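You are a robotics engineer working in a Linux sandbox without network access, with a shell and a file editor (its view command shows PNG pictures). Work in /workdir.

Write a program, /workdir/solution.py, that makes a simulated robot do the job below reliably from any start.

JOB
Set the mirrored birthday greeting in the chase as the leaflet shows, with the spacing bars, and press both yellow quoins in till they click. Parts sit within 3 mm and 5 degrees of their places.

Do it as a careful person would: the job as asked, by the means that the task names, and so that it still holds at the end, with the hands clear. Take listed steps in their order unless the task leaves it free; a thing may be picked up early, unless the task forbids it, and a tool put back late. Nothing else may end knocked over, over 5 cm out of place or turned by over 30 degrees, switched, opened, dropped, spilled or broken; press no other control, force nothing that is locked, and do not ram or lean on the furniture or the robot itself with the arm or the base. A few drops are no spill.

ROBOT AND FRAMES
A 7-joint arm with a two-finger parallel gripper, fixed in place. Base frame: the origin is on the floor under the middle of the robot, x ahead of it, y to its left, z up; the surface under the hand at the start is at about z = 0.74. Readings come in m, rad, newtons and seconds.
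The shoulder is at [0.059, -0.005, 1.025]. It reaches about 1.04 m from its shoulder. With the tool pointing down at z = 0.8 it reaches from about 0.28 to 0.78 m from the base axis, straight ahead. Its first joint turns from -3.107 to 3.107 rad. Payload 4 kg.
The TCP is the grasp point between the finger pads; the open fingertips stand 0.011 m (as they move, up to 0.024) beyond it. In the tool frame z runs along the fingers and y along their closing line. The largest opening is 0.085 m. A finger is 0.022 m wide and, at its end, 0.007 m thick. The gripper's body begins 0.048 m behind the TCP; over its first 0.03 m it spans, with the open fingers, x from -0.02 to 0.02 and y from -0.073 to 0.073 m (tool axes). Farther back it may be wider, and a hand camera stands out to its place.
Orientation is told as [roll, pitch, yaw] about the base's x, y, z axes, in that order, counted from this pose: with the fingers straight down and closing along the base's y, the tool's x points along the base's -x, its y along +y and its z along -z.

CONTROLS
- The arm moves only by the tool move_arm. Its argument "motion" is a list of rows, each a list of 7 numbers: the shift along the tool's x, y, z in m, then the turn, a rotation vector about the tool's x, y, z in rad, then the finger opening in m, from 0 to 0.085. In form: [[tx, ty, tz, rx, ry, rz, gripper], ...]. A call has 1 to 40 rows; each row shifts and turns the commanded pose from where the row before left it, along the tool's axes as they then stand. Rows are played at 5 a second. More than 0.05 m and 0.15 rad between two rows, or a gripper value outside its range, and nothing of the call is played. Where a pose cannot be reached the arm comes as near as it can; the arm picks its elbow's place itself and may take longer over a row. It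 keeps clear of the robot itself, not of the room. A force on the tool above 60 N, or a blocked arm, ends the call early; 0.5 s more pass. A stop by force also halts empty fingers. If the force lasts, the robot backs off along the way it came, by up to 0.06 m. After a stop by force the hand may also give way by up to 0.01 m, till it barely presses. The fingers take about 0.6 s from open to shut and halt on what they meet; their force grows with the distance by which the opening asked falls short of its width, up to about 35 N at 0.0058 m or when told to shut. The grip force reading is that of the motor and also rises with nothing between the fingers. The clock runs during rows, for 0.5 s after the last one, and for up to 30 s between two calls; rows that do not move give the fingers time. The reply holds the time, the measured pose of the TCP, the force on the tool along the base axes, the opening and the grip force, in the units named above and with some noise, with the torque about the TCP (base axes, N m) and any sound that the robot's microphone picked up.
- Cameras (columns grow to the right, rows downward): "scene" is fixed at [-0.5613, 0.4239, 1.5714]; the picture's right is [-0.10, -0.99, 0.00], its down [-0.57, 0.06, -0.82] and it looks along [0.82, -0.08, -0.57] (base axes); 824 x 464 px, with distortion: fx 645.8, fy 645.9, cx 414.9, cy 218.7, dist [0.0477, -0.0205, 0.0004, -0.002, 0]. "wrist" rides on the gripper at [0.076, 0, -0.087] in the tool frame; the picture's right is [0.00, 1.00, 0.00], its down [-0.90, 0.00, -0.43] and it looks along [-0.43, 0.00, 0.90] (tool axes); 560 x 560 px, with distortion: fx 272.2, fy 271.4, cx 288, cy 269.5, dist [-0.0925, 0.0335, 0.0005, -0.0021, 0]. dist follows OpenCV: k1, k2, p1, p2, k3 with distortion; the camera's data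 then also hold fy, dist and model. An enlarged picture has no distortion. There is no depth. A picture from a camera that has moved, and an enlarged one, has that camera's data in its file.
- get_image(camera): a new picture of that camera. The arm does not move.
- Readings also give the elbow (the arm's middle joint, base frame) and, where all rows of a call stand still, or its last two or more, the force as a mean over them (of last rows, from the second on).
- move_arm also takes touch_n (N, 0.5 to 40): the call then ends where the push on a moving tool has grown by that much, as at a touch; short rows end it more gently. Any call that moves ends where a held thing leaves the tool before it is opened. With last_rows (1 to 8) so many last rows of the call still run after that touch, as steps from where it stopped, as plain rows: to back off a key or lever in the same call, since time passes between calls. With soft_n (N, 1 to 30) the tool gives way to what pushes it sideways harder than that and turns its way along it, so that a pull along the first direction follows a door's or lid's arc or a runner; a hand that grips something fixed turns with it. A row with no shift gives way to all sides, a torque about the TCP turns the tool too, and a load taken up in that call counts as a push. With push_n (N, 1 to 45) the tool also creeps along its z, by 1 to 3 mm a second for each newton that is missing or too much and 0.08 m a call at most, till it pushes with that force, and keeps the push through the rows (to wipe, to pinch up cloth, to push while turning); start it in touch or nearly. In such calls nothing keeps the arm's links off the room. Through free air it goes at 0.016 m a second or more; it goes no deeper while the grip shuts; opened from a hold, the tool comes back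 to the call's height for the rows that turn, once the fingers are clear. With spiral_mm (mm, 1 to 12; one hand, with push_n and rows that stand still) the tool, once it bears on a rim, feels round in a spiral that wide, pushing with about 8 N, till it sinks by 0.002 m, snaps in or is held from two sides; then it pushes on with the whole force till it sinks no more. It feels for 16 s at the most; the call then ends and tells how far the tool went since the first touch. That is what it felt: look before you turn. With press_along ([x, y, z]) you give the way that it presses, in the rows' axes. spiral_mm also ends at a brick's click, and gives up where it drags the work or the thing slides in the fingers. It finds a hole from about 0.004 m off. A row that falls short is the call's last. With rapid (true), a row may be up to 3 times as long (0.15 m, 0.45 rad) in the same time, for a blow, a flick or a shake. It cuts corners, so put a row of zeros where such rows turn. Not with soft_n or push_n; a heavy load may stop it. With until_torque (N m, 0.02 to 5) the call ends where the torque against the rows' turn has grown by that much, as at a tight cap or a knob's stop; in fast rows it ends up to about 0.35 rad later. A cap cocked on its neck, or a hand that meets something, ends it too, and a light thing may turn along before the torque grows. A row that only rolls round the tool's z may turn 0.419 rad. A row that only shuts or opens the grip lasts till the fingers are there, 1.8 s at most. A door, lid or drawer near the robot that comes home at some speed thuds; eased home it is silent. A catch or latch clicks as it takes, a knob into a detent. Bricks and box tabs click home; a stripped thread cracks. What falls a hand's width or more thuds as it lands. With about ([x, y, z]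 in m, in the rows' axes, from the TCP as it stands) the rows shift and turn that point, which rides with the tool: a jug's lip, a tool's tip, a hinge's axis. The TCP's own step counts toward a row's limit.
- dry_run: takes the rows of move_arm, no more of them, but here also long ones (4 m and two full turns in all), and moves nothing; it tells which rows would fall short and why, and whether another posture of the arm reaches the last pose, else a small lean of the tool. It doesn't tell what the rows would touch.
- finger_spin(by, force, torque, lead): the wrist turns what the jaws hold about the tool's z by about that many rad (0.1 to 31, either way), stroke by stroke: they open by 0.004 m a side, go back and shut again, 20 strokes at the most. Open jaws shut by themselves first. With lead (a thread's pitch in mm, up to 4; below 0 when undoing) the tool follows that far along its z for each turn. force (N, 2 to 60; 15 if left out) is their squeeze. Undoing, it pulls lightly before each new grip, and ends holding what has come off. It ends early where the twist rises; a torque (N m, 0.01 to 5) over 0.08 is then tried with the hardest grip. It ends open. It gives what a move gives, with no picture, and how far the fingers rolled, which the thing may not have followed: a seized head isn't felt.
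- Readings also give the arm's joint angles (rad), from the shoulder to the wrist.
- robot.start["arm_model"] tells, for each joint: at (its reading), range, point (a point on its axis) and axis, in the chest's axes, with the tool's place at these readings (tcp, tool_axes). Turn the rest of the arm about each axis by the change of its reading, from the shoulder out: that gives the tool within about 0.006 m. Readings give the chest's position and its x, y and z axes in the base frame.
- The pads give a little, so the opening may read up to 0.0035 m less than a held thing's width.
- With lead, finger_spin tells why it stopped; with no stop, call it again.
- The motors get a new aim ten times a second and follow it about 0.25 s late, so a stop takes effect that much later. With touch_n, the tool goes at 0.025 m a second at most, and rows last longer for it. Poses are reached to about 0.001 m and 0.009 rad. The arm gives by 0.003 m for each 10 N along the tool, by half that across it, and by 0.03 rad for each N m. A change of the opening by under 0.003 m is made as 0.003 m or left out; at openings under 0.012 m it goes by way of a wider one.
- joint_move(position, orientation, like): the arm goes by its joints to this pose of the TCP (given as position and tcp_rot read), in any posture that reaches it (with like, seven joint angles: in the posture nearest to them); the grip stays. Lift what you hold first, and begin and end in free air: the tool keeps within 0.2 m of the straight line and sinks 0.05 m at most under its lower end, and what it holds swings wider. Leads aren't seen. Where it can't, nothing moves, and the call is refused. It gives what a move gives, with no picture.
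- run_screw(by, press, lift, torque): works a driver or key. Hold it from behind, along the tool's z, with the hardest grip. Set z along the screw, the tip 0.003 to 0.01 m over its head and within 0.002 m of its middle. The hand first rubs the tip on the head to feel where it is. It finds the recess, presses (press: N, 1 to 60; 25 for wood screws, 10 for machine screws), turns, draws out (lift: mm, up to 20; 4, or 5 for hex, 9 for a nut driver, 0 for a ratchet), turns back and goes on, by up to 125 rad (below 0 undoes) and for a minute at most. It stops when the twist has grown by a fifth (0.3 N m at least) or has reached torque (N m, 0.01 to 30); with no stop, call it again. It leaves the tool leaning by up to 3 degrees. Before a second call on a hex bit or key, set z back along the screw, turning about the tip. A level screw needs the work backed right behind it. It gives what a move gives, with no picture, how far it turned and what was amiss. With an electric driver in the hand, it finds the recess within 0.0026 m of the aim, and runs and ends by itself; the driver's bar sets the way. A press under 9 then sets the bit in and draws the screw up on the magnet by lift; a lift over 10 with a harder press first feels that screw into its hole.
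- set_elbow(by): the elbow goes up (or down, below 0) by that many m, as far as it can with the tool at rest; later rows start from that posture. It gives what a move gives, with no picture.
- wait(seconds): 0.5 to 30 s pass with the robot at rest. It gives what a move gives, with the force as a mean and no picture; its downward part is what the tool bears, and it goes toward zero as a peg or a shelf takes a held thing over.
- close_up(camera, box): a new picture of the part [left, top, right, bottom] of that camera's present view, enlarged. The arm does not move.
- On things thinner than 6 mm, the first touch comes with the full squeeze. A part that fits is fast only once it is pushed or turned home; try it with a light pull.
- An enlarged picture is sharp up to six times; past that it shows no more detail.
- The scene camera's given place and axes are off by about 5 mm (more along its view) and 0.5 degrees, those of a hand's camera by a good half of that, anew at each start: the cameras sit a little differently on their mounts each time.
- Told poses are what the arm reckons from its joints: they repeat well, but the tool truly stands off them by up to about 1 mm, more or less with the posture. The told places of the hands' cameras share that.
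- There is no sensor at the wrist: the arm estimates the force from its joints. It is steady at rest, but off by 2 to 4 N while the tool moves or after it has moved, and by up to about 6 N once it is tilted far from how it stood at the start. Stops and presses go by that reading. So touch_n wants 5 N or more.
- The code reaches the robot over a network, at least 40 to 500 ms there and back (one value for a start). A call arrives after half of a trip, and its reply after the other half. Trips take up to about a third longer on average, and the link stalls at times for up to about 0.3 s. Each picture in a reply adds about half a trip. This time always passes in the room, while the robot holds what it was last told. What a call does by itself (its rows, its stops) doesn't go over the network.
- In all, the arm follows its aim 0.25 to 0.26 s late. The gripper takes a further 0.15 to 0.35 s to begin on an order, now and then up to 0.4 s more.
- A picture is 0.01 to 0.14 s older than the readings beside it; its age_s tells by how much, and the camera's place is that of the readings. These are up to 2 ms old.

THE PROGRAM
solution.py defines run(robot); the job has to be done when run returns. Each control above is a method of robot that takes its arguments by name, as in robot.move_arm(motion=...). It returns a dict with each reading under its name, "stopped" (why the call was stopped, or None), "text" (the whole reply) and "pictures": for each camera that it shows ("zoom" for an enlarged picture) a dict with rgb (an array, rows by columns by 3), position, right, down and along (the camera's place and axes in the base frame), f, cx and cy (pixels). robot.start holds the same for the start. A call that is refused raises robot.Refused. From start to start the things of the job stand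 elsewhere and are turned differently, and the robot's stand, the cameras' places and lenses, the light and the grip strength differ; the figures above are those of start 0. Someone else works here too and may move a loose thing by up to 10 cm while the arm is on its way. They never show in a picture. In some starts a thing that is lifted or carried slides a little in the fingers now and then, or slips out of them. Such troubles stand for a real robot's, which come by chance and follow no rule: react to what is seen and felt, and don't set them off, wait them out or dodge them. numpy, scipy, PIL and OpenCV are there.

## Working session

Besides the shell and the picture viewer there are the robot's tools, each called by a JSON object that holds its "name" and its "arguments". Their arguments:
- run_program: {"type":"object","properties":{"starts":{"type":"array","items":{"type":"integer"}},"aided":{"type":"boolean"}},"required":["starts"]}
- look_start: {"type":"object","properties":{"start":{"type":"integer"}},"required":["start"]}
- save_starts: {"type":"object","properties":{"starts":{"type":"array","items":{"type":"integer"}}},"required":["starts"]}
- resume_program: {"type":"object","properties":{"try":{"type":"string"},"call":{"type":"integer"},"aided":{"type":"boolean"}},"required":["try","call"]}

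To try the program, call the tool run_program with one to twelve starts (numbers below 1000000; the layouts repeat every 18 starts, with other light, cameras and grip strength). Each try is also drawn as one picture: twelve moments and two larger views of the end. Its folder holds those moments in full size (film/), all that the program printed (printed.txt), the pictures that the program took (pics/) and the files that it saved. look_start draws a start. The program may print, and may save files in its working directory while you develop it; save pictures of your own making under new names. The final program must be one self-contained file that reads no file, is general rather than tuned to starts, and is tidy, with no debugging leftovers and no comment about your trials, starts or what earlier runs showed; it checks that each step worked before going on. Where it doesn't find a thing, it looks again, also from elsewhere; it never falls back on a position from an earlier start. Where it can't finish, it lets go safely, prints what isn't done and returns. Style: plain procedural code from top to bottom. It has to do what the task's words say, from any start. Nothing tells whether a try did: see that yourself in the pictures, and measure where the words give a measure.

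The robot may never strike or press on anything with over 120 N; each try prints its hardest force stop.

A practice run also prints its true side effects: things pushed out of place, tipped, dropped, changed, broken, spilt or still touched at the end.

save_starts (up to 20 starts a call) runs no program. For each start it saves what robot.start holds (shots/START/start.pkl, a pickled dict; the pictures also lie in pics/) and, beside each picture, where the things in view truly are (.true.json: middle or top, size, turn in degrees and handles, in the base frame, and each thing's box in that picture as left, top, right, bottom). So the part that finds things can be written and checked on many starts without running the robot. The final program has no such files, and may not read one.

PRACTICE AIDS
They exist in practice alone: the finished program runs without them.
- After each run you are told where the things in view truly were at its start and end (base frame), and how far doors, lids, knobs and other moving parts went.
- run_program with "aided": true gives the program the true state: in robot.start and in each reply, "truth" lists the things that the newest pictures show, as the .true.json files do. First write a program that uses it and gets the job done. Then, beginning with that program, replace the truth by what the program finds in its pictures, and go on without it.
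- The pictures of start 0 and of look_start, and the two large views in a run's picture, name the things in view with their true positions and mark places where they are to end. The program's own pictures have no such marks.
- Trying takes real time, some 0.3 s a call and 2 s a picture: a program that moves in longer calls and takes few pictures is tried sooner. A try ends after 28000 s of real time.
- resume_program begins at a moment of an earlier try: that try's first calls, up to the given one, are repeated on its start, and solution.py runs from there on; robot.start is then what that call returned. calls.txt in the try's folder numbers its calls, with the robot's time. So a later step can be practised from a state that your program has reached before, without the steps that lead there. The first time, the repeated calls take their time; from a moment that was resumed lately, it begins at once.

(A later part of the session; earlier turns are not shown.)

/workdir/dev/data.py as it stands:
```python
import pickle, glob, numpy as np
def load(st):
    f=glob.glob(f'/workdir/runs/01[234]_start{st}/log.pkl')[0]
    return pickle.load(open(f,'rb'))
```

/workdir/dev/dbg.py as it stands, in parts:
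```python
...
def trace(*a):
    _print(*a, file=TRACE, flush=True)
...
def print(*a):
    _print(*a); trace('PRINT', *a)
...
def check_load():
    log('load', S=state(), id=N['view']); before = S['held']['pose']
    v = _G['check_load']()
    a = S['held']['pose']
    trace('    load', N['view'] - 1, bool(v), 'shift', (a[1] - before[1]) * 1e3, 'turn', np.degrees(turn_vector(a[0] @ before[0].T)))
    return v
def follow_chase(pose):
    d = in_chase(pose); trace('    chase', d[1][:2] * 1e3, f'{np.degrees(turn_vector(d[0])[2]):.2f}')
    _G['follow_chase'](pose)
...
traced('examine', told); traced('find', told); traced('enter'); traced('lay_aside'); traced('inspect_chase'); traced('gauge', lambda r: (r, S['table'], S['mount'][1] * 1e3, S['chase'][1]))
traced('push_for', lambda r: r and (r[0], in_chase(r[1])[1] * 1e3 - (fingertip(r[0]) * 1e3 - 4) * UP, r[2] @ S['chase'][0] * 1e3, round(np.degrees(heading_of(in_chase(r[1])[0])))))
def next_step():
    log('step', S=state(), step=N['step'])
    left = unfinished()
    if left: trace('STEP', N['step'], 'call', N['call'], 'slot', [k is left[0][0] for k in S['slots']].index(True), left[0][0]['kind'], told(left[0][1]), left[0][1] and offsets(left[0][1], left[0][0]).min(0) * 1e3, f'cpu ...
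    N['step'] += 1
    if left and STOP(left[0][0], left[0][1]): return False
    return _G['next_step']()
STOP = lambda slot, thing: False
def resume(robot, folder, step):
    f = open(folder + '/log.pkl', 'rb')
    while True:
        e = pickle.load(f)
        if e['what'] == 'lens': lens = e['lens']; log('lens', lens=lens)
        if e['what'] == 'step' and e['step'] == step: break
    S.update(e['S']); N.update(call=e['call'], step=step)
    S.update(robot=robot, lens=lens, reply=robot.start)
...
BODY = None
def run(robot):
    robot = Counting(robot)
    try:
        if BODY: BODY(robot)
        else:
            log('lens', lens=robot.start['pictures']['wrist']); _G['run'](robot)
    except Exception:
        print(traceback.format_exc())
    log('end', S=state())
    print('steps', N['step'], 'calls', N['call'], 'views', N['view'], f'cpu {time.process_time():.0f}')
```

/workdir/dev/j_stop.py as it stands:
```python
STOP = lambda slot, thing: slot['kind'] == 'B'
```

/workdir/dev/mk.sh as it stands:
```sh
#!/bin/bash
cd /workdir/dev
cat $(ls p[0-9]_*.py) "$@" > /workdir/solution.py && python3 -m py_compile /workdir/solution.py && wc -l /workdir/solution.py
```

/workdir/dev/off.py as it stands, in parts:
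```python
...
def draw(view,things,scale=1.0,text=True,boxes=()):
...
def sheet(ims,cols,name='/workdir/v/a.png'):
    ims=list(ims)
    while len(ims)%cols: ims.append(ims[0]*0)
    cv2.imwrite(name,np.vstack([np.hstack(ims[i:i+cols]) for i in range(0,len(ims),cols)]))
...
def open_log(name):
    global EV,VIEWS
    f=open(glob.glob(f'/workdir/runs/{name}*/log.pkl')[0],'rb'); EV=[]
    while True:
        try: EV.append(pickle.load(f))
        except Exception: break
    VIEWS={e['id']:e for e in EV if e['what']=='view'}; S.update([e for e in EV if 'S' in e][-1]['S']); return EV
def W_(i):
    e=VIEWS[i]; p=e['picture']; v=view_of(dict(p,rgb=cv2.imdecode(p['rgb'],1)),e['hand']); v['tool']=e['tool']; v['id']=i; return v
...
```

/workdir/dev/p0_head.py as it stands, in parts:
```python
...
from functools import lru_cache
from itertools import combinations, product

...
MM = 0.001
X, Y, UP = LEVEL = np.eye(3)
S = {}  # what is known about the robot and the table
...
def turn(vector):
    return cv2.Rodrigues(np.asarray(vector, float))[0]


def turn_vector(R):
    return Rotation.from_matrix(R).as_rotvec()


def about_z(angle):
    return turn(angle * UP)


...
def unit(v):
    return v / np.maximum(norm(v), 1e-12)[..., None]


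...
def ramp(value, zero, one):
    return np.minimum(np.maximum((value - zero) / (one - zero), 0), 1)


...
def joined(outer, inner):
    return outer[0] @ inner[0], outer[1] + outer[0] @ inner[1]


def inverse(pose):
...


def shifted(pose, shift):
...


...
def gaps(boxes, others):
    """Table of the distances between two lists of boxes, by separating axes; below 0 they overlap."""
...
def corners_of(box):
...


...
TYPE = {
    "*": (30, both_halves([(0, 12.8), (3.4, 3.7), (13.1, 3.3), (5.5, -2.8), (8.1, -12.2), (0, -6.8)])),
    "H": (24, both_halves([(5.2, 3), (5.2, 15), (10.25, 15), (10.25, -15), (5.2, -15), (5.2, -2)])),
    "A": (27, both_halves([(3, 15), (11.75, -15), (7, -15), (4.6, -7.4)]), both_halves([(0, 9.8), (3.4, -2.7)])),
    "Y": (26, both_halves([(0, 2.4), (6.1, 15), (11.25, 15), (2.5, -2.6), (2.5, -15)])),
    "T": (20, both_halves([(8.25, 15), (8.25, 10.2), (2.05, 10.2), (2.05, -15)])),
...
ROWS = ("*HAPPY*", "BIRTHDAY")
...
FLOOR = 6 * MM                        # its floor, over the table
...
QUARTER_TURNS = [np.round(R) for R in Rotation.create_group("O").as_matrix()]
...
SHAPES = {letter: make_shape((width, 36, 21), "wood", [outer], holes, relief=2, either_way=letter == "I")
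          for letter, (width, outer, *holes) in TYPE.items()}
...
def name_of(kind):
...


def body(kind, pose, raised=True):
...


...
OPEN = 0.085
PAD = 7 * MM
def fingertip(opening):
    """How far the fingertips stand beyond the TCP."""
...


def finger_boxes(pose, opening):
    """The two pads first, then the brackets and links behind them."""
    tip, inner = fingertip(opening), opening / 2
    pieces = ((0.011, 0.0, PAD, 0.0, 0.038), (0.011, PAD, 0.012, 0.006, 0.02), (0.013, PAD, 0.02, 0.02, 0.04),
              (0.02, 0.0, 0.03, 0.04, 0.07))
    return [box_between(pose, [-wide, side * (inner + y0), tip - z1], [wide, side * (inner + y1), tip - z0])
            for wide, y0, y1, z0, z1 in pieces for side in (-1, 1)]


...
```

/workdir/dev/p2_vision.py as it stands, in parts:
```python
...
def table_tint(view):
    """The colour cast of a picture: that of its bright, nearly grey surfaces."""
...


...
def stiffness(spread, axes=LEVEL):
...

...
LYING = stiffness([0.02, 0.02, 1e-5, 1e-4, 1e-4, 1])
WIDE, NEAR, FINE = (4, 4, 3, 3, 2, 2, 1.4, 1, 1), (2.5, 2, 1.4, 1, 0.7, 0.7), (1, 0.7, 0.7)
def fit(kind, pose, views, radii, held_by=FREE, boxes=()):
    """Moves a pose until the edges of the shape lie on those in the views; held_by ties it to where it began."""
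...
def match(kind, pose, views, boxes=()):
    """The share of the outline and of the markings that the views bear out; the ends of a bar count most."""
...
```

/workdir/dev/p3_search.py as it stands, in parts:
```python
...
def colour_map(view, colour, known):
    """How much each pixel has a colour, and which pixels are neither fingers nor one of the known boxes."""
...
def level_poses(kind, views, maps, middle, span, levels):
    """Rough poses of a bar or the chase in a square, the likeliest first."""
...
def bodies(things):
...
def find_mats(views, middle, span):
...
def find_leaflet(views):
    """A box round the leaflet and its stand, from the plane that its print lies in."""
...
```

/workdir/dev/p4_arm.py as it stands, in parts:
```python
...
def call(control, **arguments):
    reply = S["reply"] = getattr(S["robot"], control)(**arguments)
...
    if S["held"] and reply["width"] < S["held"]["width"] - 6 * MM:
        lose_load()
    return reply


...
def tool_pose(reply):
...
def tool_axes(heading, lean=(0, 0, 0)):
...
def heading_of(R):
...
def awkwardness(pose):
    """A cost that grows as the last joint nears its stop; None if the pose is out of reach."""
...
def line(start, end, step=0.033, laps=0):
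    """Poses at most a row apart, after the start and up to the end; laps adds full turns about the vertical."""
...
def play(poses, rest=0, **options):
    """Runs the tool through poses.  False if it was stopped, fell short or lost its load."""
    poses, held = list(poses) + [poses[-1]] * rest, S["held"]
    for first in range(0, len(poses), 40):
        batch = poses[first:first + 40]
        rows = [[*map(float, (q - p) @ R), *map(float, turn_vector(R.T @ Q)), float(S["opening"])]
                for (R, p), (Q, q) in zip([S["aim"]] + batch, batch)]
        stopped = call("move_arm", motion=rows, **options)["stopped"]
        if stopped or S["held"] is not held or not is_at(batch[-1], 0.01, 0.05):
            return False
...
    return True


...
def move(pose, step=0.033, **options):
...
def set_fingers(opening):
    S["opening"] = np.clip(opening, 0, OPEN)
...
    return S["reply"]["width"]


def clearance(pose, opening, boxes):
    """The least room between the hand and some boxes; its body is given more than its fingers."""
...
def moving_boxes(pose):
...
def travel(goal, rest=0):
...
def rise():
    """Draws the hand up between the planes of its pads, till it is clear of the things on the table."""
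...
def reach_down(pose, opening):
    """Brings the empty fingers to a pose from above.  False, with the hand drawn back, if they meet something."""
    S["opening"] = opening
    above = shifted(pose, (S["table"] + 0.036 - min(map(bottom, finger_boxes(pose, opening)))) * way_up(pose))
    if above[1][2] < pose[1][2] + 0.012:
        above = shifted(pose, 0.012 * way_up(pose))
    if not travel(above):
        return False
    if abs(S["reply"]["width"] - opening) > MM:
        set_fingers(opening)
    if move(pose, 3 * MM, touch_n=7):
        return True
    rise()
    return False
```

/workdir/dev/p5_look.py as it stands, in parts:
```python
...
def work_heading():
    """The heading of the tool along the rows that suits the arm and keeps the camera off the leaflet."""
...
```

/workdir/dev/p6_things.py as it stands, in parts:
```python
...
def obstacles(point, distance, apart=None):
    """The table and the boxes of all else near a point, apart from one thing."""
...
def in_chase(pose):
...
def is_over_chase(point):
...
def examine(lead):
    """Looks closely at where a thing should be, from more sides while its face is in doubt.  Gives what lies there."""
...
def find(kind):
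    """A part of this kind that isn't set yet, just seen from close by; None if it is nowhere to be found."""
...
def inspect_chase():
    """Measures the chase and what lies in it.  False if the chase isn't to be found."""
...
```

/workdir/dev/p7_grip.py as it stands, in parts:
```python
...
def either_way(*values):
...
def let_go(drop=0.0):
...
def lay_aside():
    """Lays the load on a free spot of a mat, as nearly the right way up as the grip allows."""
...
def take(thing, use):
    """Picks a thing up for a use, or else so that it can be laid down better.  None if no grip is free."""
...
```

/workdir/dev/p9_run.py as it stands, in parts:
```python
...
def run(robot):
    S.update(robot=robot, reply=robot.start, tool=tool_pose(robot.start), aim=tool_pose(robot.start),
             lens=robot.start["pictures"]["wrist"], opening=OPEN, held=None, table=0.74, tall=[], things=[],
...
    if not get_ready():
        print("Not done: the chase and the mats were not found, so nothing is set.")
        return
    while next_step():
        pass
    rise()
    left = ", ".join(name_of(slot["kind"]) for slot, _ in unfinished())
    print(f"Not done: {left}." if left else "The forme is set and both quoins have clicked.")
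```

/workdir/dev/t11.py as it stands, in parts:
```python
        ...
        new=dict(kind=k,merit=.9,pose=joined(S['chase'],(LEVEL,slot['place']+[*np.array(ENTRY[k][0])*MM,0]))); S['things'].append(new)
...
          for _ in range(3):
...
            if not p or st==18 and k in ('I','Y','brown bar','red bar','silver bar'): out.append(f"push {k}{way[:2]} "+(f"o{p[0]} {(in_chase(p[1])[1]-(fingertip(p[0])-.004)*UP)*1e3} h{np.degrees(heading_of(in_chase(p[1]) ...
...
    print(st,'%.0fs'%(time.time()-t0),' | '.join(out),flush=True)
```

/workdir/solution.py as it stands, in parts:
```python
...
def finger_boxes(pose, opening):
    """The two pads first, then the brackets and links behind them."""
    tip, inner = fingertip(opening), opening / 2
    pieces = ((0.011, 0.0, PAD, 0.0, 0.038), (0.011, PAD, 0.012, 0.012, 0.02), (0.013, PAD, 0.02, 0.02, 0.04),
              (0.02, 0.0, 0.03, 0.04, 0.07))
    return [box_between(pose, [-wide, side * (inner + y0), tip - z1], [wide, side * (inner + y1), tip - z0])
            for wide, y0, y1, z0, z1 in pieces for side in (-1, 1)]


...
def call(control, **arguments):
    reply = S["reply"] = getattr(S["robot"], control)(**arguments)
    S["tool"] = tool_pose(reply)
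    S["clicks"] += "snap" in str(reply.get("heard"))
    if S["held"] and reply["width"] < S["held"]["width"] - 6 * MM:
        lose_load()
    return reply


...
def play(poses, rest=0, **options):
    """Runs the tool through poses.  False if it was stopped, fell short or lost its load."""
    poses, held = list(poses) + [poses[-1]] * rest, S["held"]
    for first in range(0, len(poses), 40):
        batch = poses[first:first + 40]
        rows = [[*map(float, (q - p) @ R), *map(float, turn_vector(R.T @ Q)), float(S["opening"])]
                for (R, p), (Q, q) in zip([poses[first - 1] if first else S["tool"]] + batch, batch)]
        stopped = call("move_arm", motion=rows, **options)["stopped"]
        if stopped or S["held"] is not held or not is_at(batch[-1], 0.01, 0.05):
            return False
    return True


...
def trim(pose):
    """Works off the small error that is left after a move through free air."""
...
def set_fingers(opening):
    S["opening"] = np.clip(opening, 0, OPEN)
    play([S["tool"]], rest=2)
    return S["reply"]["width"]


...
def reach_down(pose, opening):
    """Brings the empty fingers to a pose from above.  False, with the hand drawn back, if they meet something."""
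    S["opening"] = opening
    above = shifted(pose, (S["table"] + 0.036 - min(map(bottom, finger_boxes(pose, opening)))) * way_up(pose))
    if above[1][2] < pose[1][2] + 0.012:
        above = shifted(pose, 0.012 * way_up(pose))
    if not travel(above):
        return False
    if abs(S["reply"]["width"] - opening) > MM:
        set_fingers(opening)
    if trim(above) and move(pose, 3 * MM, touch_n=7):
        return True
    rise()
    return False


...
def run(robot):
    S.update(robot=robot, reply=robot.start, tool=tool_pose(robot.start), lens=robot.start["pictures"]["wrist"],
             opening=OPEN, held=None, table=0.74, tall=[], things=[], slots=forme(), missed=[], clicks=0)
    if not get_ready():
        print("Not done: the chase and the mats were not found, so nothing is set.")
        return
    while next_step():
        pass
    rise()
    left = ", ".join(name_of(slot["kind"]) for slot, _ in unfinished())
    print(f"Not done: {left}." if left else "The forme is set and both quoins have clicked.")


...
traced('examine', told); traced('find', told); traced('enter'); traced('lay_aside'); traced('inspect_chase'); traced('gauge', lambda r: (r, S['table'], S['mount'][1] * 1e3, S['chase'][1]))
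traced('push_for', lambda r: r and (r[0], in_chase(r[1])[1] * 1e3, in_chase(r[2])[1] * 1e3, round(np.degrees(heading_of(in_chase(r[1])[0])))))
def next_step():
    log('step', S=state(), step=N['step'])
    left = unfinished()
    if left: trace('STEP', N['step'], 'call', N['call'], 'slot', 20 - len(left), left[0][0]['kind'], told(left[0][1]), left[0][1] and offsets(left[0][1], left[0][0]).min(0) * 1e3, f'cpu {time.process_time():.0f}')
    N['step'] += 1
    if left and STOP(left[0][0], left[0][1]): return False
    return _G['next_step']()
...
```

```bash
cd /workdir/dev && python3 - <<'EOF'
import re
def sub(f, a, b, n=1):
    s = open(f).read(); assert s.count(a) >= 1, (f, a); assert n != 1 or s.count(a) == 1, (f, a, s.count(a)); open(f, 'w').write(s.replace(a, b))
sub('p0_head.py', "(0.011, PAD, 0.012, 0.012, 0.02)", "(0.011, PAD, 0.012, 0.006, 0.02)")
sub('p4_arm.py', '''    S["tool"] = tool_pose(reply)
    S["clicks"] += "snap" in str(reply.get("heard"))
''', '''    S["tool"] = S["aim"] = tool_pose(reply)
    if "snap" in str(reply.get("heard")):
        S["clicks"].append(S["tool"][1])
''')
sub('p4_arm.py', '''zip([poses[first - 1] if first else S["tool"]] + batch, batch)]''', '''zip([S["aim"]] + batch, batch)]''')
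sub('p4_arm.py', '''0.01, 0.05):
            return False
    return True
''', '''0.01, 0.05):
            return False
        (R, p), (Q, q) = batch[-1], S["tool"]  # rows start from the pose last asked for; the reading only tempers that
        S["aim"] = turn(0.3 * turn_vector(Q @ R.T)) @ R, p + 0.3 * (q - p)
    return True
''')
s = open('p4_arm.py').read()
s = re.sub(r'def trim\(pose\):.*?\n\n\n', '', s, flags=re.S)
s = s.replace('play([S["tool"]], rest=2)', 'play([S["aim"]], rest=2)').replace('if trim(above) and move(pose', 'if move(pose')
open('p4_arm.py', 'w').write(s)
EOF
cat > p8_set.py <<'EOF'


# ---------------------------------------------------------------- setting the forme

# Where a part is lowered into the chase, from its place, to leave room for the fingers; and the step by which
# that spot is varied when the part doesn't go in.  In mm.
ENTRY = {"brown bar": ((-5, -17), (-1, -1)), "red bar": ((0, -19), (-0.6, 0)), "silver bar": ((0, -9.5), (0.8, 0)),
         "quoin": ((0, 0), (0, -0.4)), **dict.fromkeys(TYPE, ((-7, -12), (-1.5, -1)))}
SNUG, LOOSE = 0.7 * MM, 2.2 * MM  # how far a part may stay short of its place: at first, and after several pushes


def forme():
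    """The parts in the leaflet's order: the middle of each in the chase, and the ways in which it is pushed there."""
    slots = []

    def add(kinds, right, top, ways):
        for kind in kinds:
            half = SHAPES[kind]["half"]
            place = np.array([right * MM, top * MM, FLOOR - SHAPES["chase"]["half"][2]]) + half * [-1, -1, 1]
            slots.append({"kind": kind, "place": place, "ways": ways, "play": SNUG, "steps": 0})
            right -= 2 * half[0] / MM

    add(ROWS[0], 98.5, 57.6, (Y, X))
    add(["brown bar"], 98.5, 21.6, (Y, X))
    add(ROWS[1], 98.5, 9.6, (Y, X))
    add(["red bar"], -81.6, 57.6, (Y,))
    add(["silver bar"], 97.5, -26.4, (Y,))
    add(["quoin"], 70, -41.1, (X, -X))
    add(["quoin"], -22, -41.1, (X, -X))
    return slots


def offsets(thing, slot):
    """How far the corners of a thing are from those of a place, in the axes of the chase."""
    (R, centre), shape = in_chase(thing["pose"]), SHAPES[slot["kind"]]
    twins = shape["same"] + [about_z(np.pi)] * (slot["kind"] == "H")
    R = max((R @ twin for twin in twins), key=np.trace)
    return corners_of((R, centre, shape["half"])) - corners_of((LEVEL, slot["place"], shape["half"]))


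def holders():
    """For each place, the part that lies flat at it or at its entry; None where there is none."""
    found = []
    for slot in S["slots"]:
        options = [(abs(off).max(), index) for index, thing in enumerate(S["things"])
                   if thing["kind"] == slot["kind"] and not any(thing is other for other in found)
                   for off in [offsets(thing, slot)]
                   if (off > [-0.016, -0.028, -0.003]).all() and (off < [0.008, 0.004, 0.003]).all()
                   and np.ptp(off, axis=0).max() < 0.012]
        found.append(S["things"][min(options)[1]] if options else None)
    return found


def loose_things():
    placed = holders()
    return [thing for thing in S["things"] if not any(thing is other for other in placed)]


def entry_for(slot, held, attempt=0):
    """A cost, the lowest pose of the tool at the entry to a place, and the height that is left; None if it can't be."""
    entry, step = np.array(ENTRY[slot["kind"]]) * MM
    middle = slot["place"] + [*(entry + attempt * step), 0]
    boxes, options = obstacles(joined(S["chase"], (LEVEL, middle))[1], 0.2), []
    for twin in SHAPES[slot["kind"]]["same"]:
        lowest = joined(S["chase"], joined((twin, middle), inverse(held["pose"])))
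        strain = awkwardness(lowest) if lowest[0][2, 2] < -0.8 else None
        for drop in np.arange(0.5, 9.6, 0.5) * MM if strain is not None else ():
            pose = shifted(lowest, drop * UP)
            if min(clearance(pose, held["width"] + spare, boxes) for spare in (0, 3 * MM)) > 0.6 * MM:
                options.append((strain + 50 * drop, pose, drop))
                break
    return min(options, key=lambda option: option[0], default=None)


def enter(slot):
    """Lowers the load into the chase at the entry to its place and lets go.  False if it doesn't go in."""
    held, wall_top = S["held"], S["table"] + 0.02
    for attempt in either_way(1, 2):
        plan = entry_for(slot, held, attempt)
        view = plan and travel(shifted(plan[1], (0.027 - plan[2]) * UP), rest=1) and check_load()
        if not view:
            return False
        boxes = bodies(S["things"]) + moving_boxes(S["tool"])[-1:]
        chase = fit("chase", S["chase"], [view], NEAR, stiffness([MM, MM, 1e-5, 1e-4, 1e-4, 0.003]), boxes)
        if match("chase", chase, [view], boxes) < 0.25:
            return False
        follow_chase(chase)
        plan = entry_for(slot, held, attempt)
        if not plan or not move(shifted(plan[1], (0.027 - plan[2]) * UP)):
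            return False
        move(plan[1], 2 * MM, touch_n=6)
        if S["held"] and "bar" in held["kind"]:
            check_load()
        if not S["held"]:
            return False
        underside = np.sort(corners_of(body(held["kind"], joined(S["tool"], held["pose"]), False))[:, 2])[:4]
        if underside.max() < wall_top - 2.5 * MM:
            let_go(underside.mean() - S["table"] - FLOOR)
            return True
        print(f"The {name_of(held['kind'])} caught on its way in.")
        if not rise():
            return False
    return False


def push_for(thing, slot, way):
    """The opening and first pose of fingers that push a part toward its place, their stroke, and the part's share of it."""
    half, overshoot = SHAPES[slot["kind"]]["half"], 0.8 * MM * (slot["kind"] != "quoin")
    length, ahead = max((slot["place"] - in_chase(thing["pose"])[1]) @ way, 0), S["chase"][0] @ way
    rear = thing["pose"][1] * [1, 1, 0] - abs(half @ way) * ahead + (S["table"] + FLOOR) * UP
    boxes, own = obstacles(rear, 0.2, thing), [body(thing["kind"], thing["pose"])]
    heading, least, best = work_heading(), np.inf, None
    options = product((0, 0.5, -0.5, 1), (0, 0.03), (0.004, 0.0095, 0.0165), either_way(0.002, 0.004, 0.007), (0, 0.007))
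    for cost, spin, opening, height, side, short in sorted(
            (0.2 * abs(spin) + 3 * opening + 15 * height + 25 * abs(side) + 100 * short, spin, opening, height, side, short)
            for spin, opening, height, side, short in options if short + 2 * MM < length or not short):
        R = tool_axes(heading + spin * np.pi)
        edge_on, bite = abs(R[:, 0] @ ahead) > 0.7, 2 * half[2] - height
        front = 0.011 if edge_on else opening / 2 + PAD
        touching = R, rear - front * ahead + side * np.cross(UP, ahead) + (height + fingertip(opening)) * UP
        strain = awkwardness(touching)
        if (cost > least or strain is None or bite < 3 * MM or (opening if edge_on else bite > 5 * MM)
                or clearance(shifted(touching, (length - (short or 1.5 * MM)) * ahead), opening, boxes) < 0.4 * MM):
            continue
        for gap in np.array([0.6, 1, 1.5, 2.5, 4]) * MM:
            first = shifted(touching, -gap * ahead)
            room = min(clearance(first, opening, boxes), gaps(finger_boxes(first, opening)[:2], own).min())
            total = cost + strain + 0.5 * ramp(room, 2.2 * MM, 0.4 * MM)
            if room > 0.4 * MM and total < least:
                least, best = total, (opening, first, (gap + length - (short or -overshoot)) * ahead, length - short)
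    return best


def shortfall(thing, slot, way):
    return -(offsets(thing, slot) @ way).min()


def push_home(thing, slot):
    """Pushes a part against its neighbours, in each way in which it is short of its place.  False if there is no room."""
    tried = False
    for way in slot["ways"]:
        plan = shortfall(thing, slot, way) > slot["play"] and push_for(thing, slot, way)
        if plan:
            opening, first, stroke, gain = plan
            tried, last = True, shifted(first, stroke)
            if not reach_down(first, opening):
                return True
            play(line(S["tool"], last, 2 * MM) + [last, last, shifted(last, -1.5 * MM * unit(stroke))])
            rise()
            R, centre = in_chase(thing["pose"])
            thing["pose"] = joined(S["chase"], (max(QUARTER_TURNS, key=lambda Q: np.trace(Q.T @ R)), centre + gain * way))
            if shortfall(thing, slot, way) > LOOSE:
                return True
    slot["play"] = min(slot["play"] + 0.3 * MM, LOOSE) if tried else LOOSE
    return tried


def has_clicked(slot):
    return any(abs(in_chase((LEVEL, point))[1][0] - slot["place"][0]) < 0.04 for point in S["clicks"])


def press(thing, slot):
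    """Presses on a quoin, harder and harder, till it clicks."""
    top = thing["pose"][1] + SHAPES["quoin"]["half"][2] * UP
    if reach_down((tool_axes(work_heading()), top + (fingertip(0) + 1.5 * MM) * UP), 0):
        for force in (15, 30, 45):
            if not has_clicked(slot):
                call("move_arm", motion=[[0.0] * 7] * 10, push_n=force)
        rise()


def is_home(thing, slot):
    return bool(thing) and all(shortfall(thing, slot, way) <= slot["play"] for way in slot["ways"])


def unfinished():
    """The places that are not done, each with the part that lies at it."""
    return [(slot, thing) for slot, thing in zip(S["slots"], holders())
            if not is_home(thing, slot) or slot["kind"] == "quoin" and not has_clicked(slot)]


def fill(slot):
    """Clears a stray part out of the chase, or else fetches the part for a place.  False if there is no way to."""
    strays = [other for other in loose_things() if is_over_chase(other["pose"][1])]
    thing = examine(strays[0]) if strays else find(slot["kind"])
    if not thing or not any(thing is other for other in loose_things()):
        return bool(strays or thing)
    wanted = thing["kind"] == slot["kind"]
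    taken = take(thing, wanted and (lambda held: entry_for(slot, held)))
    if taken and wanted and enter(slot):
        slot["play"] = LOOSE - MM if slot["kind"] == "quoin" else SNUG
    lay_aside()
    return taken is not None
EOF
python3 - <<'EOF'
s = open('/workdir/dev/p9_run.py').read()
a = s.index('def next_step'); b = s.index('def run(')
s = s[:a] + '''def next_step():
    """Works on the first place that needs it, and looks at the outcome.  False when there is no more to do."""
    for slot, thing in unfinished():
        if slot["steps"] > 14 or not thing and not fill(slot):
            return False
        if thing and not push_home(thing, slot):
            if slot["kind"] != "quoin" or has_clicked(slot):
                continue
            press(thing, slot)
        slot["steps"] += 1
        return inspect_chase()
    return False


''' + s[b:]
s = s.replace('tool=tool_pose(robot.start), lens', 'tool=tool_pose(robot.start), aim=tool_pose(robot.start),\n             lens').replace('''["wrist"],
             opening=OPEN, held=None, table=0.74, tall=[], things=[], slots=forme(), missed=[], clicks=0)''', '''["wrist"], opening=OPEN, held=None, table=0.74, tall=[], things=[],
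             slots=forme(), missed=[], clicks=[])''')
open('/workdir/dev/p9_run.py', 'w').write(s)
s = open('/workdir/dev/dbg.py').read()
s = s.replace("(r[0], in_chase(r[1])[1] * 1e3, in_chase(r[2])[1] * 1e3, round(", "(r[0], in_chase(r[1])[1] * 1e3 - (fingertip(r[0]) * 1e3 - 4) * UP, r[2] @ S['chase'][0] * 1e3, round(")
s = s.replace("'slot', 20 - len(left)", "'slot', [k is left[0][0] for k in S['slots']].index(True)")
open('/workdir/dev/dbg.py', 'w').write(s)
s = open('/workdir/dev/t11.py').read()
s = s.replace('clicks=0', 'clicks=[]')
a = s.index("        for axis in slot['axes']"); b = s.index("    print(st,")
s = s[:a] + '''        for way in slot['ways']:
          for _ in range(3):
            if shortfall(new,slot,way)<SNUG: break
            p=push_for(new,slot,way)
            if not p or st==18 and k in ('I','Y','brown bar','red bar','silver bar'): out.append(f"push {k}{way[:2]} "+(f"o{p[0]} {(in_chase(p[1])[1]-(fingertip(p[0])-.004)*UP)*1e3} h{np.degrees(heading_of(in_chase(p[1])[0])):.0f} g{p[3]*1e3:.0f}" if p else 'NONE'))
            R,c=in_chase(new['pose']); c=c+way*(p[3] if p else shortfall(new,slot,way)); new['pose']=joined(S['chase'],(R,c))
''' + s[b:]
open('/workdir/dev/t11.py', 'w').write(s)
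EOF
python3 t11.py 18 21 29 | sed 's/ | /\n    /g'
```

```text
18 19s push Y[0. 1.] o0 [-44.5  -3.9   4. ] h90 g12
    push Y[1. 0.] o0 [-71.   39.6   4. ] h-0 g7
    bro:lean15 w12+18 tip[0 0 2] drop0.5
    push brown bar[0. 1.] o0 [  4.  -16.9   9.5] h-0 g17
    push brown bar[1. 0.] o0.03 [-110.     8.6    9.5] h90 g5
    I:STAGE 1>1 lean0 w21+12 tip[ 2 -4  0] r0.44
    push I[0. 1.] o0 [ 63.5 -47.9  16.5] h-0 g12
    push I[1. 0.] o0 [44.  -8.4  4. ] h-0 g7
    push Y[0. 1.] o0 [-74.5 -47.9  16.5] h-0 g12
    push Y[1. 0.] o0 [-101.    -8.4   16.5] h-0 g7
    red:lean8 w16+18 tip[ 0 38  1] drop7.5
    red bar 7s
    push red bar[0. 1.] NONE
    sil:lean1 w14+18 tip[20  0  2] drop9.0
    silver bar 2s
    push silver bar[0. 1.] NONE
    quo:STAGE 2>2 lean3 w16+18 tip[0 0 2] r0.69
    quo:STAGE 2>2 lean1 w16+18 tip[0 0 2] r0.63
21 18s H:lean0 w36+6 tip[0 0 1] drop0.5
    bro:lean0 w12+18 tip[ 0  0 -3] drop0.5
    red:lean1 w16+18 tip[ 0 38 -1] drop9.0
    red bar 6s
    push red bar[0. 1.] NONE
    sil:lean3 w14+18 tip[0 0 2] drop9.0
    silver bar 4s
    push silver bar[0. 1.] NONE
    quo:lean1 w16+18 tip[ 0  0 -2] drop8.0
    quo:STAGE 2>1 lean30 w48+18 tip[ 0  4 -2] r0.39
29 12s H:STAGE 1>1 lean2 w21+18 tip[-2  0  0] r0.70
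    *:lean30 w36+18 tip[0 0 4] drop0.5
    bro:lean15 w12+18 tip[0 0 2] drop0.5
    red:lean2 w16+18 tip[ 0 38 -1] drop9.0
    red bar 5s
    push red bar[0. 1.] NONE
    sil:STAGE 0>0 NONE r0.85
    push silver bar[0. 1.] NONE
    quo:STAGE 1>0 lean26 w48+18 tip[0 3 4] r0.66
    quo:STAGE 2>1 lean44 w48+18 tip[ 0  0 -3] r0.67
```

```bash
cd /workdir/dev && cat > ed.py <<'EOF'
def sub(f, a, b, n=1):
    f = '/workdir/dev/' + f
    s = open(f).read(); assert s.count(a) >= 1, (f, a); assert n != 1 or s.count(a) == 1, (f, a, s.count(a)); open(f, 'w').write(s.replace(a, b))
def between(f, a, b, new):
    f = '/workdir/dev/' + f
    s = open(f).read(); i = s.index(a); j = s.index(b, i) if b else len(s); open(f, 'w').write(s[:i] + new + s[j:])
EOF
python3 - <<'EOF'
from ed import *
sub('p8_set.py', "(0, 0.03), (0.004, 0.0095", "(0, 0.055), (0.004, 0.0095")
sub('p8_set.py', "3 * opening + 15", "2 * opening + 15")
between('p8_set.py', "        for drop in np.arange(0.5, 9.6", "    return min(options, key=lambda option: option[0], default=None)", '''        drops = list(takewhile(
            lambda drop: all(clearance(shifted(lowest, drop * UP), held["width"] + spare, boxes) > 0.6 * MM for spare in (3 * MM, 0)),
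            np.r_[9.5:5:-0.5, 4.5:0:-1] * MM if strain is not None else ()))
        if drops:
            options.append((strain + 50 * drops[-1], shifted(lowest, drops[-1] * UP), drops[-1]))
''')
sub('p0_head.py', "import combinations, product", "import combinations, product, takewhile")
EOF
python3 t11.py 18 21 | sed 's/ | /\n    /g' | grep -E "red|sil|^[0-9]"
echo "STOP = lambda slot, thing: slot['kind'] == 'silver bar' and thing" > j_stop.py; ./mk.sh dbg.py j_stop.py
```

```text
18 9s push Y[0. 1.] o0 [-44.5  -3.9   4. ] h90 g12
    red:lean8 w16+18 tip[ 0 38  1] drop7.5
    push red bar[0. 1.] o0.055 [-82.6 -82.4   9.5] h-0 g12
    push red bar[0. 1.] o0 [-89.6 -45.4   9.5] h90 g7
    sil:lean1 w14+18 tip[20  0  2] drop9.0
    push silver bar[0. 1.] NONE
21 8s H:lean0 w36+6 tip[0 0 1] drop0.5
    red:lean1 w16+18 tip[ 0 38 -1] drop9.0
    sil:lean3 w14+18 tip[0 0 2] drop9.0
    push silver bar[0. 1.] NONE
1684 /workdir/solution.py
```

{"name": "run_program", "arguments": {"starts": [21,24]}}

```text
start 21: the program ran to its end; ended at 588 s after 268 calls; force stops 0; side effects: none; picture: runs/018_start21/film.png
truly, at the start (base frame, m): steel chase middle [0.425, 0.381, 0.75], turned 34.0 degrees; star block middle [0.502, 0.018, 0.752], turned -26.0 degrees; letter h block middle [0.158, 0.572, 0.761], turned -48.0 degrees; letter a block middle [0.098, 0.585, 0.761], turned 29.0 degrees; letter p block middle [0.136, 0.449, 0.761], turned -145.0 degrees; letter p block middle [0.539, -0.015, 0.752], turned -56.0 degrees; letter y block middle [0.261, 0.573, 0.761], turned 28.0 degrees; star block middle [0.286, 0.633, 0.757], turned 19.0 degrees; letter b block middle [0.321, 0.528, 0.761], turned 158.0 degrees; letter i block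 middle [0.086, 0.489, 0.761], turned 15.0 degrees; letter r block middle [0.602, 0.002, 0.761], turned 46.0 degrees; letter t block middle [0.129, 0.528, 0.761], turned -148.0 degrees; letter h block middle [0.133, 0.677, 0.761], turned -11.0 degrees; letter d block middle [0.461, 0.163, 0.761], turned 51.0 degrees; letter a block middle [0.186, 0.477, 0.761], turned -180.0 degrees; letter y block middle [0.217, 0.647, 0.761], turned -39.0 degrees
truly, at the end (base frame, m): steel chase middle [0.425, 0.381, 0.75], turned 34.0 degrees; star block middle [0.471, 0.461, 0.758], turned 34.0 degrees; letter h block middle [0.449, 0.446, 0.758], turned 34.0 degrees; letter a block middle [0.428, 0.431, 0.758], turned 34.0 degrees; letter p block middle [0.391, 0.406, 0.758], turned 34.0 degrees; letter p block middle [0.408, 0.418, 0.758], turned 34.0 degrees; letter y block middle [0.261, 0.573, 0.761], turned 28.0 degrees; star block middle [0.268, 0.705, 0.752], turned 49.0 degrees; letter b block middle [0.321, 0.528, 0.761], turned 158.0 degrees; letter i block middle [0.086, 0.489, 0.761], turned 15.0 degrees; letter r block middle [0.602, 0.002, 0.761], turned 46.0 degrees; letter t block middle [0.129, 0.528, 0.761], turned -148.0 degrees; letter h block middle [0.133, 0.677, 0.761], turned -11.0 degrees; letter d block middle [0.461, 0.163, 0.761], turned 51.0 degrees; letter a block middle [0.186, 0.477, 0.761], turned -180.0 degrees; letter y block middle [0.371, 0.393, 0.758], turned 34.0 degrees
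The grip on the star block missed.
Traceback (most recent call last):
  File "solution.py", line 1679, in run
    log('lens', lens=robot.start['pictures']['wrist']); _G['run'](robot)
                                                        ~~~~~~~~~^^^^^^^
  File "solution.py", line 1587, in run
    while next_step():
          ~~~~~~~~~^^
  File "solution.py", line 1662, in next_step
    return _G['next_step']()
           ~~~~~~~~~~~~~~~^^
  File "solution.py", line 1569, in next_step
    if slot["steps"] > 14 or not thing and not fill(slot):
                                               ~~~~^^^^^^
  File "solution.py", line 1535, in fill
    thing = examine(strays[0]) if strays else find(slot["kind"])
                                              ~~~~^^^^^^^^^^^^^^
  File "solution.py", line 1652, in f
    r = _G[name](*a, **k); trace('  ' + name, show(r)); return r
  File "solution.py", line 1164, in find
    thing = examine(lead)
  File "solution.py", line 1652, in f
    r = _G[name](*a, **k); trace('  ' + name, show(r)); return r
  File "solution.py", line 1133, in examine
    scan(centre, span + 0.2)
    ~~~~^^^^^^^^^^^^^^^^^^^^
  File "solution.py", line 1117, in scan
    stations = pair(base - np.pi / 2, 0.3) * (span > 0.4) + pair(base + np.pi, 0.3)[::-1]
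               ~~~~~~~~~~~~~~~~~~~~~~~~~~~~^~~~~~~~~~~~~~
TypeError: can't multiply sequence by non-int of type 'numpy.bool'

steps 14 calls 268 views 73 cpu 26

start 24: the program ran to its end; ended at 87 s after 45 calls; force stops 0; side effects: none; picture: runs/018_start24/film.png
truly, at the start (base frame, m): steel chase middle [0.527, -0.129, 0.75], turned -41.0 degrees; star block middle [0.327, -0.539, 0.752], turned -112.0 degrees; letter h block middle [0.43, 0.161, 0.761], turned -70.0 degrees; letter a block middle [0.387, 0.226, 0.761], turned 3.0 degrees; letter p block middle [0.594, 0.167, 0.761], turned 125.0 degrees; letter p block middle [0.31, -0.437, 0.752], turned -111.0 degrees; letter y block middle [0.598, 0.274, 0.761], turned -50.0 degrees; star block middle [0.475, 0.051, 0.761], turned -44.0 degrees; letter b block middle [0.499, 0.128, 0.761], turned -19.0 degrees; letter i block middle [0.526, 0.222, 0.761], turned -169.0 degrees; letter r block middle [0.465, -0.506, 0.761], turned -83.0 degrees; letter t block middle [0.337, 0.146, 0.752], turned 45.0 degrees; letter h block middle [0.563, 0.099, 0.761], turned 66.0 degrees; letter d block middle [0.396, -0.355, 0.761], turned 69.0 degrees; letter a block middle [0.412, 0.062, 0.761], turned 1.0 degrees; letter y block middle [0.554, 0.035, 0.761], turned 121.0 degrees
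truly, at the end (base frame, m): steel chase middle [0.527, -0.129, 0.75], turned -41.0 degrees; star block middle [0.327, -0.539, 0.752], turned -112.0 degrees; letter h block middle [0.43, 0.161, 0.761], turned -70.0 degrees; letter a block middle [0.387, 0.226, 0.761], turned 3.0 degrees; letter p block middle [0.594, 0.167, 0.761], turned 125.0 degrees; letter p block middle [0.31, -0.437, 0.752], turned -111.0 degrees; letter y block middle [0.598, 0.274, 0.761], turned -50.0 degrees; star block middle [0.475, 0.051, 0.761], turned -44.0 degrees; letter b block middle [0.499, 0.128, 0.761], turned -19.0 degrees; letter i block middle [0.526, 0.222, 0.761], turned -169.0 degrees; letter r block middle [0.465, -0.506, 0.761], turned -83.0 degrees; letter t block middle [0.337, 0.146, 0.752], turned 45.0 degrees; letter h block middle [0.563, 0.099, 0.761], turned 66.0 degrees; letter d block middle [0.396, -0.355, 0.761], turned 69.0 degrees; letter a block middle [0.412, 0.062, 0.761], turned 1.0 degrees; letter y block middle [0.554, 0.035, 0.761], turned 121.0 degrees
Not done: the chase and the mats were not found, so nothing is set.
steps 0 calls 45 views 22 cpu 10
```

```bash
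cd /workdir/runs; grep -v "^       " 018_start21/trace.txt | cut -c1-260 | grep -v "revise\|chase" | head -90; echo; cat 018_start24/trace.txt | tail -32 | cut -c1-200
```

```text
  gauge (np.True_, np.float64(0.7396902124849687), array([-0.04, -0.12,  1.83]), array([0.42, 0.38, 0.75]))
STEP 0 call 61 slot 0 * None None cpu 12
  examine *:0.83 at(501.7,17.3,11.3) y-26.1 t0
  find *:0.83 at(501.7,17.3,11.3) y-26.1 t0
  pick *:0.83 at(501.7,17.3,11.3) y-26.1 t0 lean 0 w 36 open 54 tip [0.  0.  0.5]
  picked True
    load 27 True shift [-1.01  0.61  0.21] turn [0.   0.28 0.02]
  enter True
  lay_aside None
STEP 1 call 79 slot 0 * *:1.05 in(77.0,27.4,6.5) y0.2 t0 [ -6.56 -12.29   0.  ] cpu 14
  push_for (0, array([77.  , -4.14,  4.  ]), array([-0.  , 15.54, -0.  ]), -90)
  push_for (0, array([48.5, 39.6,  4. ]), array([ 9.8, -0. , -0. ]), 180)
STEP 2 call 91 slot 1 H None None cpu 14
  examine H:0.87 at(157.9,571.3,20.0) y-48.0 t0
  find H:0.87 at(157.9,571.3,20.0) y-48.0 t0
  pick H:0.87 at(157.9,571.3,20.0) y-48.0 t0 lean 0 w 36 open 42 tip [0.  0.  0.5]
  picked True
    load 34 True shift [-0.75  0.47 -0.4 ] turn [-0.01  0.17  0.13]
  enter True
  lay_aside None
STEP 3 call 110 slot 1 H H:1.08 in(49.0,27.5,6.5) y0.1 t0 [ -7.49 -12.1   -0.  ] cpu 15
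  push_for (0, array([49.05, -3.98,  4.  ]), array([-0.  , 15.38, -0.  ]), -90)
  push_for (0, array([23.55, 39.6 ,  4.  ]), array([10.75, -0.  ,  0.  ]), 180)
STEP 4 call 123 slot 2 A None None cpu 16
  examine A:0.86 at(98.2,585.0,20.1) y29.0 t0
  find A:0.86 at(98.2,585.0,20.1) y29.0 t0
  pick A:0.86 at(98.2,585.0,20.1) y29.0 t0 lean 0 w 36 open 54 tip [0.  0.  0.5]
  picked True
    load 41 True shift [-0.99  0.42 -0.2 ] turn [ 0.01  0.49 -0.13]
  enter True
  lay_aside None
STEP 5 call 141 slot 2 A A:1.07 in(23.4,27.9,6.5) y-0.1 t0 [ -7.58 -11.74  -0.  ] cpu 17
  push_for (0, array([23.45, -3.62,  4.  ]), array([-0.  , 15.02,  0.  ]), -90)
  push_for (0, array([-3.55, 39.6 ,  4.  ]), array([10.85, -0.  ,  0.  ]), 180)
STEP 6 call 153 slot 3 P None None cpu 18
  examine P:0.79 at(539.2,-16.5,11.3) y-56.0 t0
  find P:0.79 at(539.2,-16.5,11.3) y-56.0 t0
  pick P:0.79 at(539.2,-16.5,11.3) y-56.0 t0 lean 15 w 36 open 54 tip [0.  0.  2.5]
  picked True
    load 48 True shift [-0.23  0.6   0.39] turn [ 0.01  0.26 -0.05]
  enter True
  lay_aside None
STEP 7 call 174 slot 3 P P:1.01 in(-0.1,27.5,6.5) y0.1 t0 [ -7.13 -12.13  -0.  ] cpu 19
  push_for (0, array([-0.11, -4.02,  4.  ]), array([ 0.  , 15.42,  0.  ]), -90)
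  push_for (0, array([-24.11,  39.6 ,   4.  ]), array([10.41,  0.  ,  0.  ]), -180)
STEP 8 call 187 slot 4 P None None cpu 20
  examine P:0.82 at(136.2,448.4,20.4) y-144.7 t1
  find P:0.82 at(136.2,448.4,20.4) y-144.7 t1
  pick P:0.82 at(136.2,448.4,20.4) y-144.7 t1 lean 1 w 36 open 54 tip [0.  0.  0.5]
  picked True
    load 55 True shift [-0.67  0.49 -0.21] turn [ 0.01 -0.42  0.21]
  enter True
  lay_aside None
STEP 9 call 207 slot 4 P P:0.94 in(-21.2,27.7,6.5) y0.1 t0 [ -7.26 -11.93  -0.  ] cpu 21
  push_for (0, array([-21.23,  -3.82,   4.  ]), array([-0.  , 15.22, -0.  ]), -90)
  push_for (0, array([-45.23,  39.6 ,   4.  ]), array([10.53, -0.  ,  0.  ]), -180)
STEP 10 call 220 slot 5 Y None None cpu 22
  examine Y:0.85 at(216.9,646.3,20.3) y-39.3 t0
  find Y:0.85 at(216.9,646.3,20.3) y-39.3 t0
  pick Y:0.85 at(216.9,646.3,20.3) y-39.3 t0 lean 0 w 36 open 54 tip [0.  0.  0.5]
  picked True
    load 62 True shift [-0.29  0.23  0.08] turn [0.   0.28 0.  ]
  enter True
  lay_aside None
STEP 11 call 239 slot 5 Y Y:0.91 in(-44.6,27.4,6.5) y0.1 t0 [ -7.16 -12.27  -0.01] cpu 23
  push_for (0, array([-44.62,  -4.14,   3.99]), array([-0.  , 15.54, -0.  ]), -90)
  push_for (0, array([-71.12,  39.6 ,   3.99]), array([10.42, -0.  ,  0.  ]), -180)
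STEP 12 call 251 slot 6 * None None cpu 24
  examine *:0.84 at(285.5,632.2,17.0) y19.1 t18
  find *:0.84 at(285.5,632.2,17.0) y19.1 t18
  pick *:0.84 at(285.5,632.2,17.0) y19.1 t18 lean 18 w 36 open 54 tip [-4.   0.   0.5]
PRINT The grip on the star block missed.
  picked False
  lay_aside None
STEP 13 call 264 slot 6 * None None cpu 26
PRINT Traceback (most recent call last):
  File "solution.py", line 1679, in run
    log('lens', lens=robot.start['pictures']['wrist']); _G['run'](robot)
  File "solution.py", line 1587, in run
    while next_step():
  File "solution.py", line 1662, in next_step
    return _G['next_step']()
  File "solution.py", line 1569, in next_step
    if slot["steps"] > 14 or not thing and not fill(slot):
  File "solution.py", line 1535, in fill
    thing = examine(strays[0]) if strays else find(slot["kind"])
  File "solution.py", line 1652, in f
    r = _G[name](*a, **k); trace('  ' + name, show(r)); return r
  File "solution.py", line 1164, in find
    thing = examine(lead)

       1 join 0 t 6.9 p [ 286.4 -353.5 1124.7] F [2.4, 0.0, -0.4] w 0.0852 j [0.06 0.02]  
       2 move 8 t 9.2 p [ 274.9 -333.8 1072.8] F [2.4, 0.8, 0.6] w 0.0852 j [0.05 0.  ]  
       4 move 10 t 12.2 p [ 376.4 -240.1 1073. ] F [-0.6, -0.8, 1.3] w 0.0852 j [-0.11  0.02]  
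       6 move 10 t 15.1 p [ 439.2 -117.2 1073. ] F [1.3, -0.9, 0.6] w 0.0852 j [-0.26  0.04]  
       8 move 10 t 18.2 p [ 456.6   19.9 1073.4] F [1.8, -0.2, 0.4] w 0.0852 j [-0.42  0.05]  
       10 move 10 t 21.2 p [ 425.9  154.7 1073.7] F [1.6, -0.4, 1.3] w 0.0852 j [-0.58  0.06]  
       12 move 10 t 24.1 p [ 351.   270.6 1073.6] F [2.7, -2.0, 1.0] w 0.0852 j [-0.74  0.1 ]  
       14 move 10 t 27.0 p [ 239.7  353.3 1072.9] F [1.7, -0.8, -1.1] w 0.0852 j [-0.89  0.14]  
       16 move 10 t 29.9 p [ 107.2  394.1 1072.9] F [2.4, 0.3, 0.3] w 0.0852 j [-1.1   0.18]  
       18 move 35 t 40.8 p [ 376.  -240.2 1071.5] F [1.2, -0.7, 1.4] w 0.0852 j [ 0.23 -0.02]  
       20 move 10 t 43.7 p [ 439.5 -116.8 1071.6] F [0.2, -2.2, 1.8] w 0.0852 j [ 0.06 -0.  ]  
       22 move 10 t 46.6 p [ 456.2   19.9 1072.3] F [2.1, -0.7, 1.6] w 0.0852 j [-0.11  0.02]  
       24 move 10 t 49.5 p [ 425.6  154.6 1071.9] F [1.9, -1.5, 0.4] w 0.0852 j [-0.28  0.04]  
       26 move 10 t 52.5 p [ 350.2  270.3 1072.1] F [1.4, 0.5, 0.6] w 0.0852 j [-0.45  0.05]  
       28 move 10 t 55.4 p [ 239.7  354.3 1072.9] F [1.3, -0.8, 0.3] w 0.0852 j [-0.62  0.07]  
       30 move 10 t 58.3 p [ 107.9  393.7 1072.7] F [1.9, 1.1, -0.5] w 0.0852 j [-0.79  0.1 ]  
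       32 move 35 t 68.9 p [ 377.3 -239.6 1072. ] F [2.1, -0.5, 0.7] w 0.0852 j [ 0.46 -0.05]  
       34 move 10 t 71.8 p [ 440.5 -117.1 1072.2] F [0.0, 0.0, 0.8] w 0.0852 j [ 0.28 -0.03]  
       36 move 10 t 74.7 p [ 457.1   20.3 1072.2] F [0.9, -0.2, 1.9] w 0.0852 j [ 0.1  -0.01]  
       38 move 10 t 77.6 p [ 425.9  154.5 1072.4] F [2.1, -0.7, -0.3] w 0.0852 j [-0.08  0.01]  
       40 move 10 t 80.6 p [ 350.8  270.3 1072.1] F [2.3, -1.8, 1.5] w 0.0852 j [-0.26  0.03]  
       42 move 10 t 83.5 p [ 240.4  353.4 1072.1] F [2.4, 0.4, -0.1] w 0.0852 j [-0.44  0.04]  
       44 move 10 t 86.4 p [ 108.2  394.2 1072.7] F [2.1, 0.1, 0.5] w 0.0852 j [-0.61  0.08]  
PRINT Not done: the chase and the mats were not found, so nothing is set.
PRINT steps 0 calls 45 views 22 cpu 10
```

```bash
cd /workdir/runs && sed -n '/^STEP 12/,/^PRINT Trace/p' 018_start21/trace.txt | cut -c1-250; cd ../dev; cat > t13.py <<'EOF'
exec(open('/workdir/dev/off.py').read())
open_log(sys.argv[1]); S['mount']=(LEVEL,np.zeros(3)); S['table']=.74
ids=list(range(int(sys.argv[2]),int(sys.argv[3])))
V=[W_(i) for i in ids]
S['white']=np.median([table_tint(v) for v in V],axis=0); print(S['white'])
leaf=find_leaflet(V); mats=find_mats(V,0.4*X+0.1*Y,1.9); print('leaf',leaf[1:],'mats',[(m[1],m[2]) for m in mats])
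mid=np.mean([m[1] for m in mats],axis=0)
maps=[colour_map(v,'grey',[]) for v in V]
for p in level_poses('chase',V,maps,mid,.55,[.74]):
    q=fit('chase',p,V,(8,6,*WIDE),LYING); print(p[1],q[1],np.degrees(np.arctan2(q[0][1,0],q[0][0,0])),match('chase',q,V))
sheet([draw(v,[],.5) for v in V],4)
EOF
python3 t13.py 018_start24 0 8
```

```text
STEP 12 call 251 slot 6 * None None cpu 24
       252 move 10 t 558.4 p [258.7 542.  853.2] F [-0.5, 0.0, 0.5] w 0.0852 j [ 0.16 -0.8 ]  
       254 move 10 t 561.5 p [205.8 679.2 855.8] F [-0.3, 0.1, 1.0] w 0.0852 j [ 0.16 -0.97]  
    revise [67, 68] 0.14 0.3s 21 > 21 *:0.84 at(285.5,632.2,17.0) y19.1 t18 | Y:0.84 at(261.2,572.0,20.2) y27.6 t0
  examine *:0.84 at(285.5,632.2,17.0) y19.1 t18
  find *:0.84 at(285.5,632.2,17.0) y19.1 t18
  pick *:0.84 at(285.5,632.2,17.0) y19.1 t18 lean 18 w 36 open 54 tip [-4.   0.   0.5]
       256 move 7 t 565.2 p [290.6 626.1 803.4] F [0.4, -0.2, 2.1] w 0.0544 j [-0.  -0.7]  
       257 move 8 touch_n=7 t 567.5 p [288.9 629.9 780.2] F [-0.2, 0.6, 1.2] w 0.0544 j [-0.   -0.69]  
       258 move 3 t 569.8 p [289.2 630.3 780.1] F [-0.2, 0.3, 2.1] w 0.0 j [-0.01 -0.69]  
       259 move 3 t 571.8 p [289.2 630.3 780.1] F [-0.1, 0.3, 2.2] w 0.0544 j [-0.01 -0.69]  
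       260 move 5 t 573.5 p [291.5 624.9 817.8] F [-0.9, -0.8, 1.4] w 0.0544 j [ 0.03 -0.69]  
PRINT The grip on the star block missed.
  picked False
  lay_aside None
       261 move 17 t 577.6 p [428.  292.4 913.2] F [-0.1, -0.1, 1.6] w 0.0852 j [ 0.07 -0.03]  
       263 move 10 t 580.7 p [344.  416.5 912.8] F [-0.3, 0.2, 2.1] w 0.0852 j [ 0.08 -0.33]  
    chase [0.07 0.  ] 0.01
    revise [69, 70] 0.27 0.5s 21 > 21 H:1.08 in(56.9,39.8,6.5) y-0.0 t0 | *:1.07 in(83.8,39.5,6.5) y-0.2 t0 | A:1.00 in(31.3,39.8,6.5) y-0.5 t0 | Y:0.98 in(-37.5,40.0,6.5) y-0.0 t0 | P:0.95 in(7.1,39.8,6.5) y-0.6 t0 | P:0.93 in(-13.9,39.9,6.5) y-0.5 
  inspect_chase True
STEP 13 call 264 slot 6 * None None cpu 26
       265 move 10 t 584.3 p [260.2 541.8 854.1] F [-0.2, -1.6, -0.3] w 0.0852 j [ 0.13 -0.81]  
       267 move 10 t 587.3 p [206.1 678.8 856.2] F [-0.1, -1.0, 0.8] w 0.0852 j [ 0.14 -0.98]  
    revise [71, 72] 0.14 0.4s 21 > 21 Y:0.85 at(261.4,572.3,20.6) y27.6 t0 | *:0.32 at(268.2,704.8,11.9) y49.0 t0
PRINT Traceback (most recent call last):
[0.03 0.05]
leaf (array([ 0.85, -0.18,  0.85]), array([0.23, 0.17, 0.08])) mats [(array([0.48, 0.16, 0.74]), array([0.12, 0.12, 0.  ])), (array([ 0.48, -0.41,  0.74]), array([0.12, 0.11, 0.  ]))]
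```

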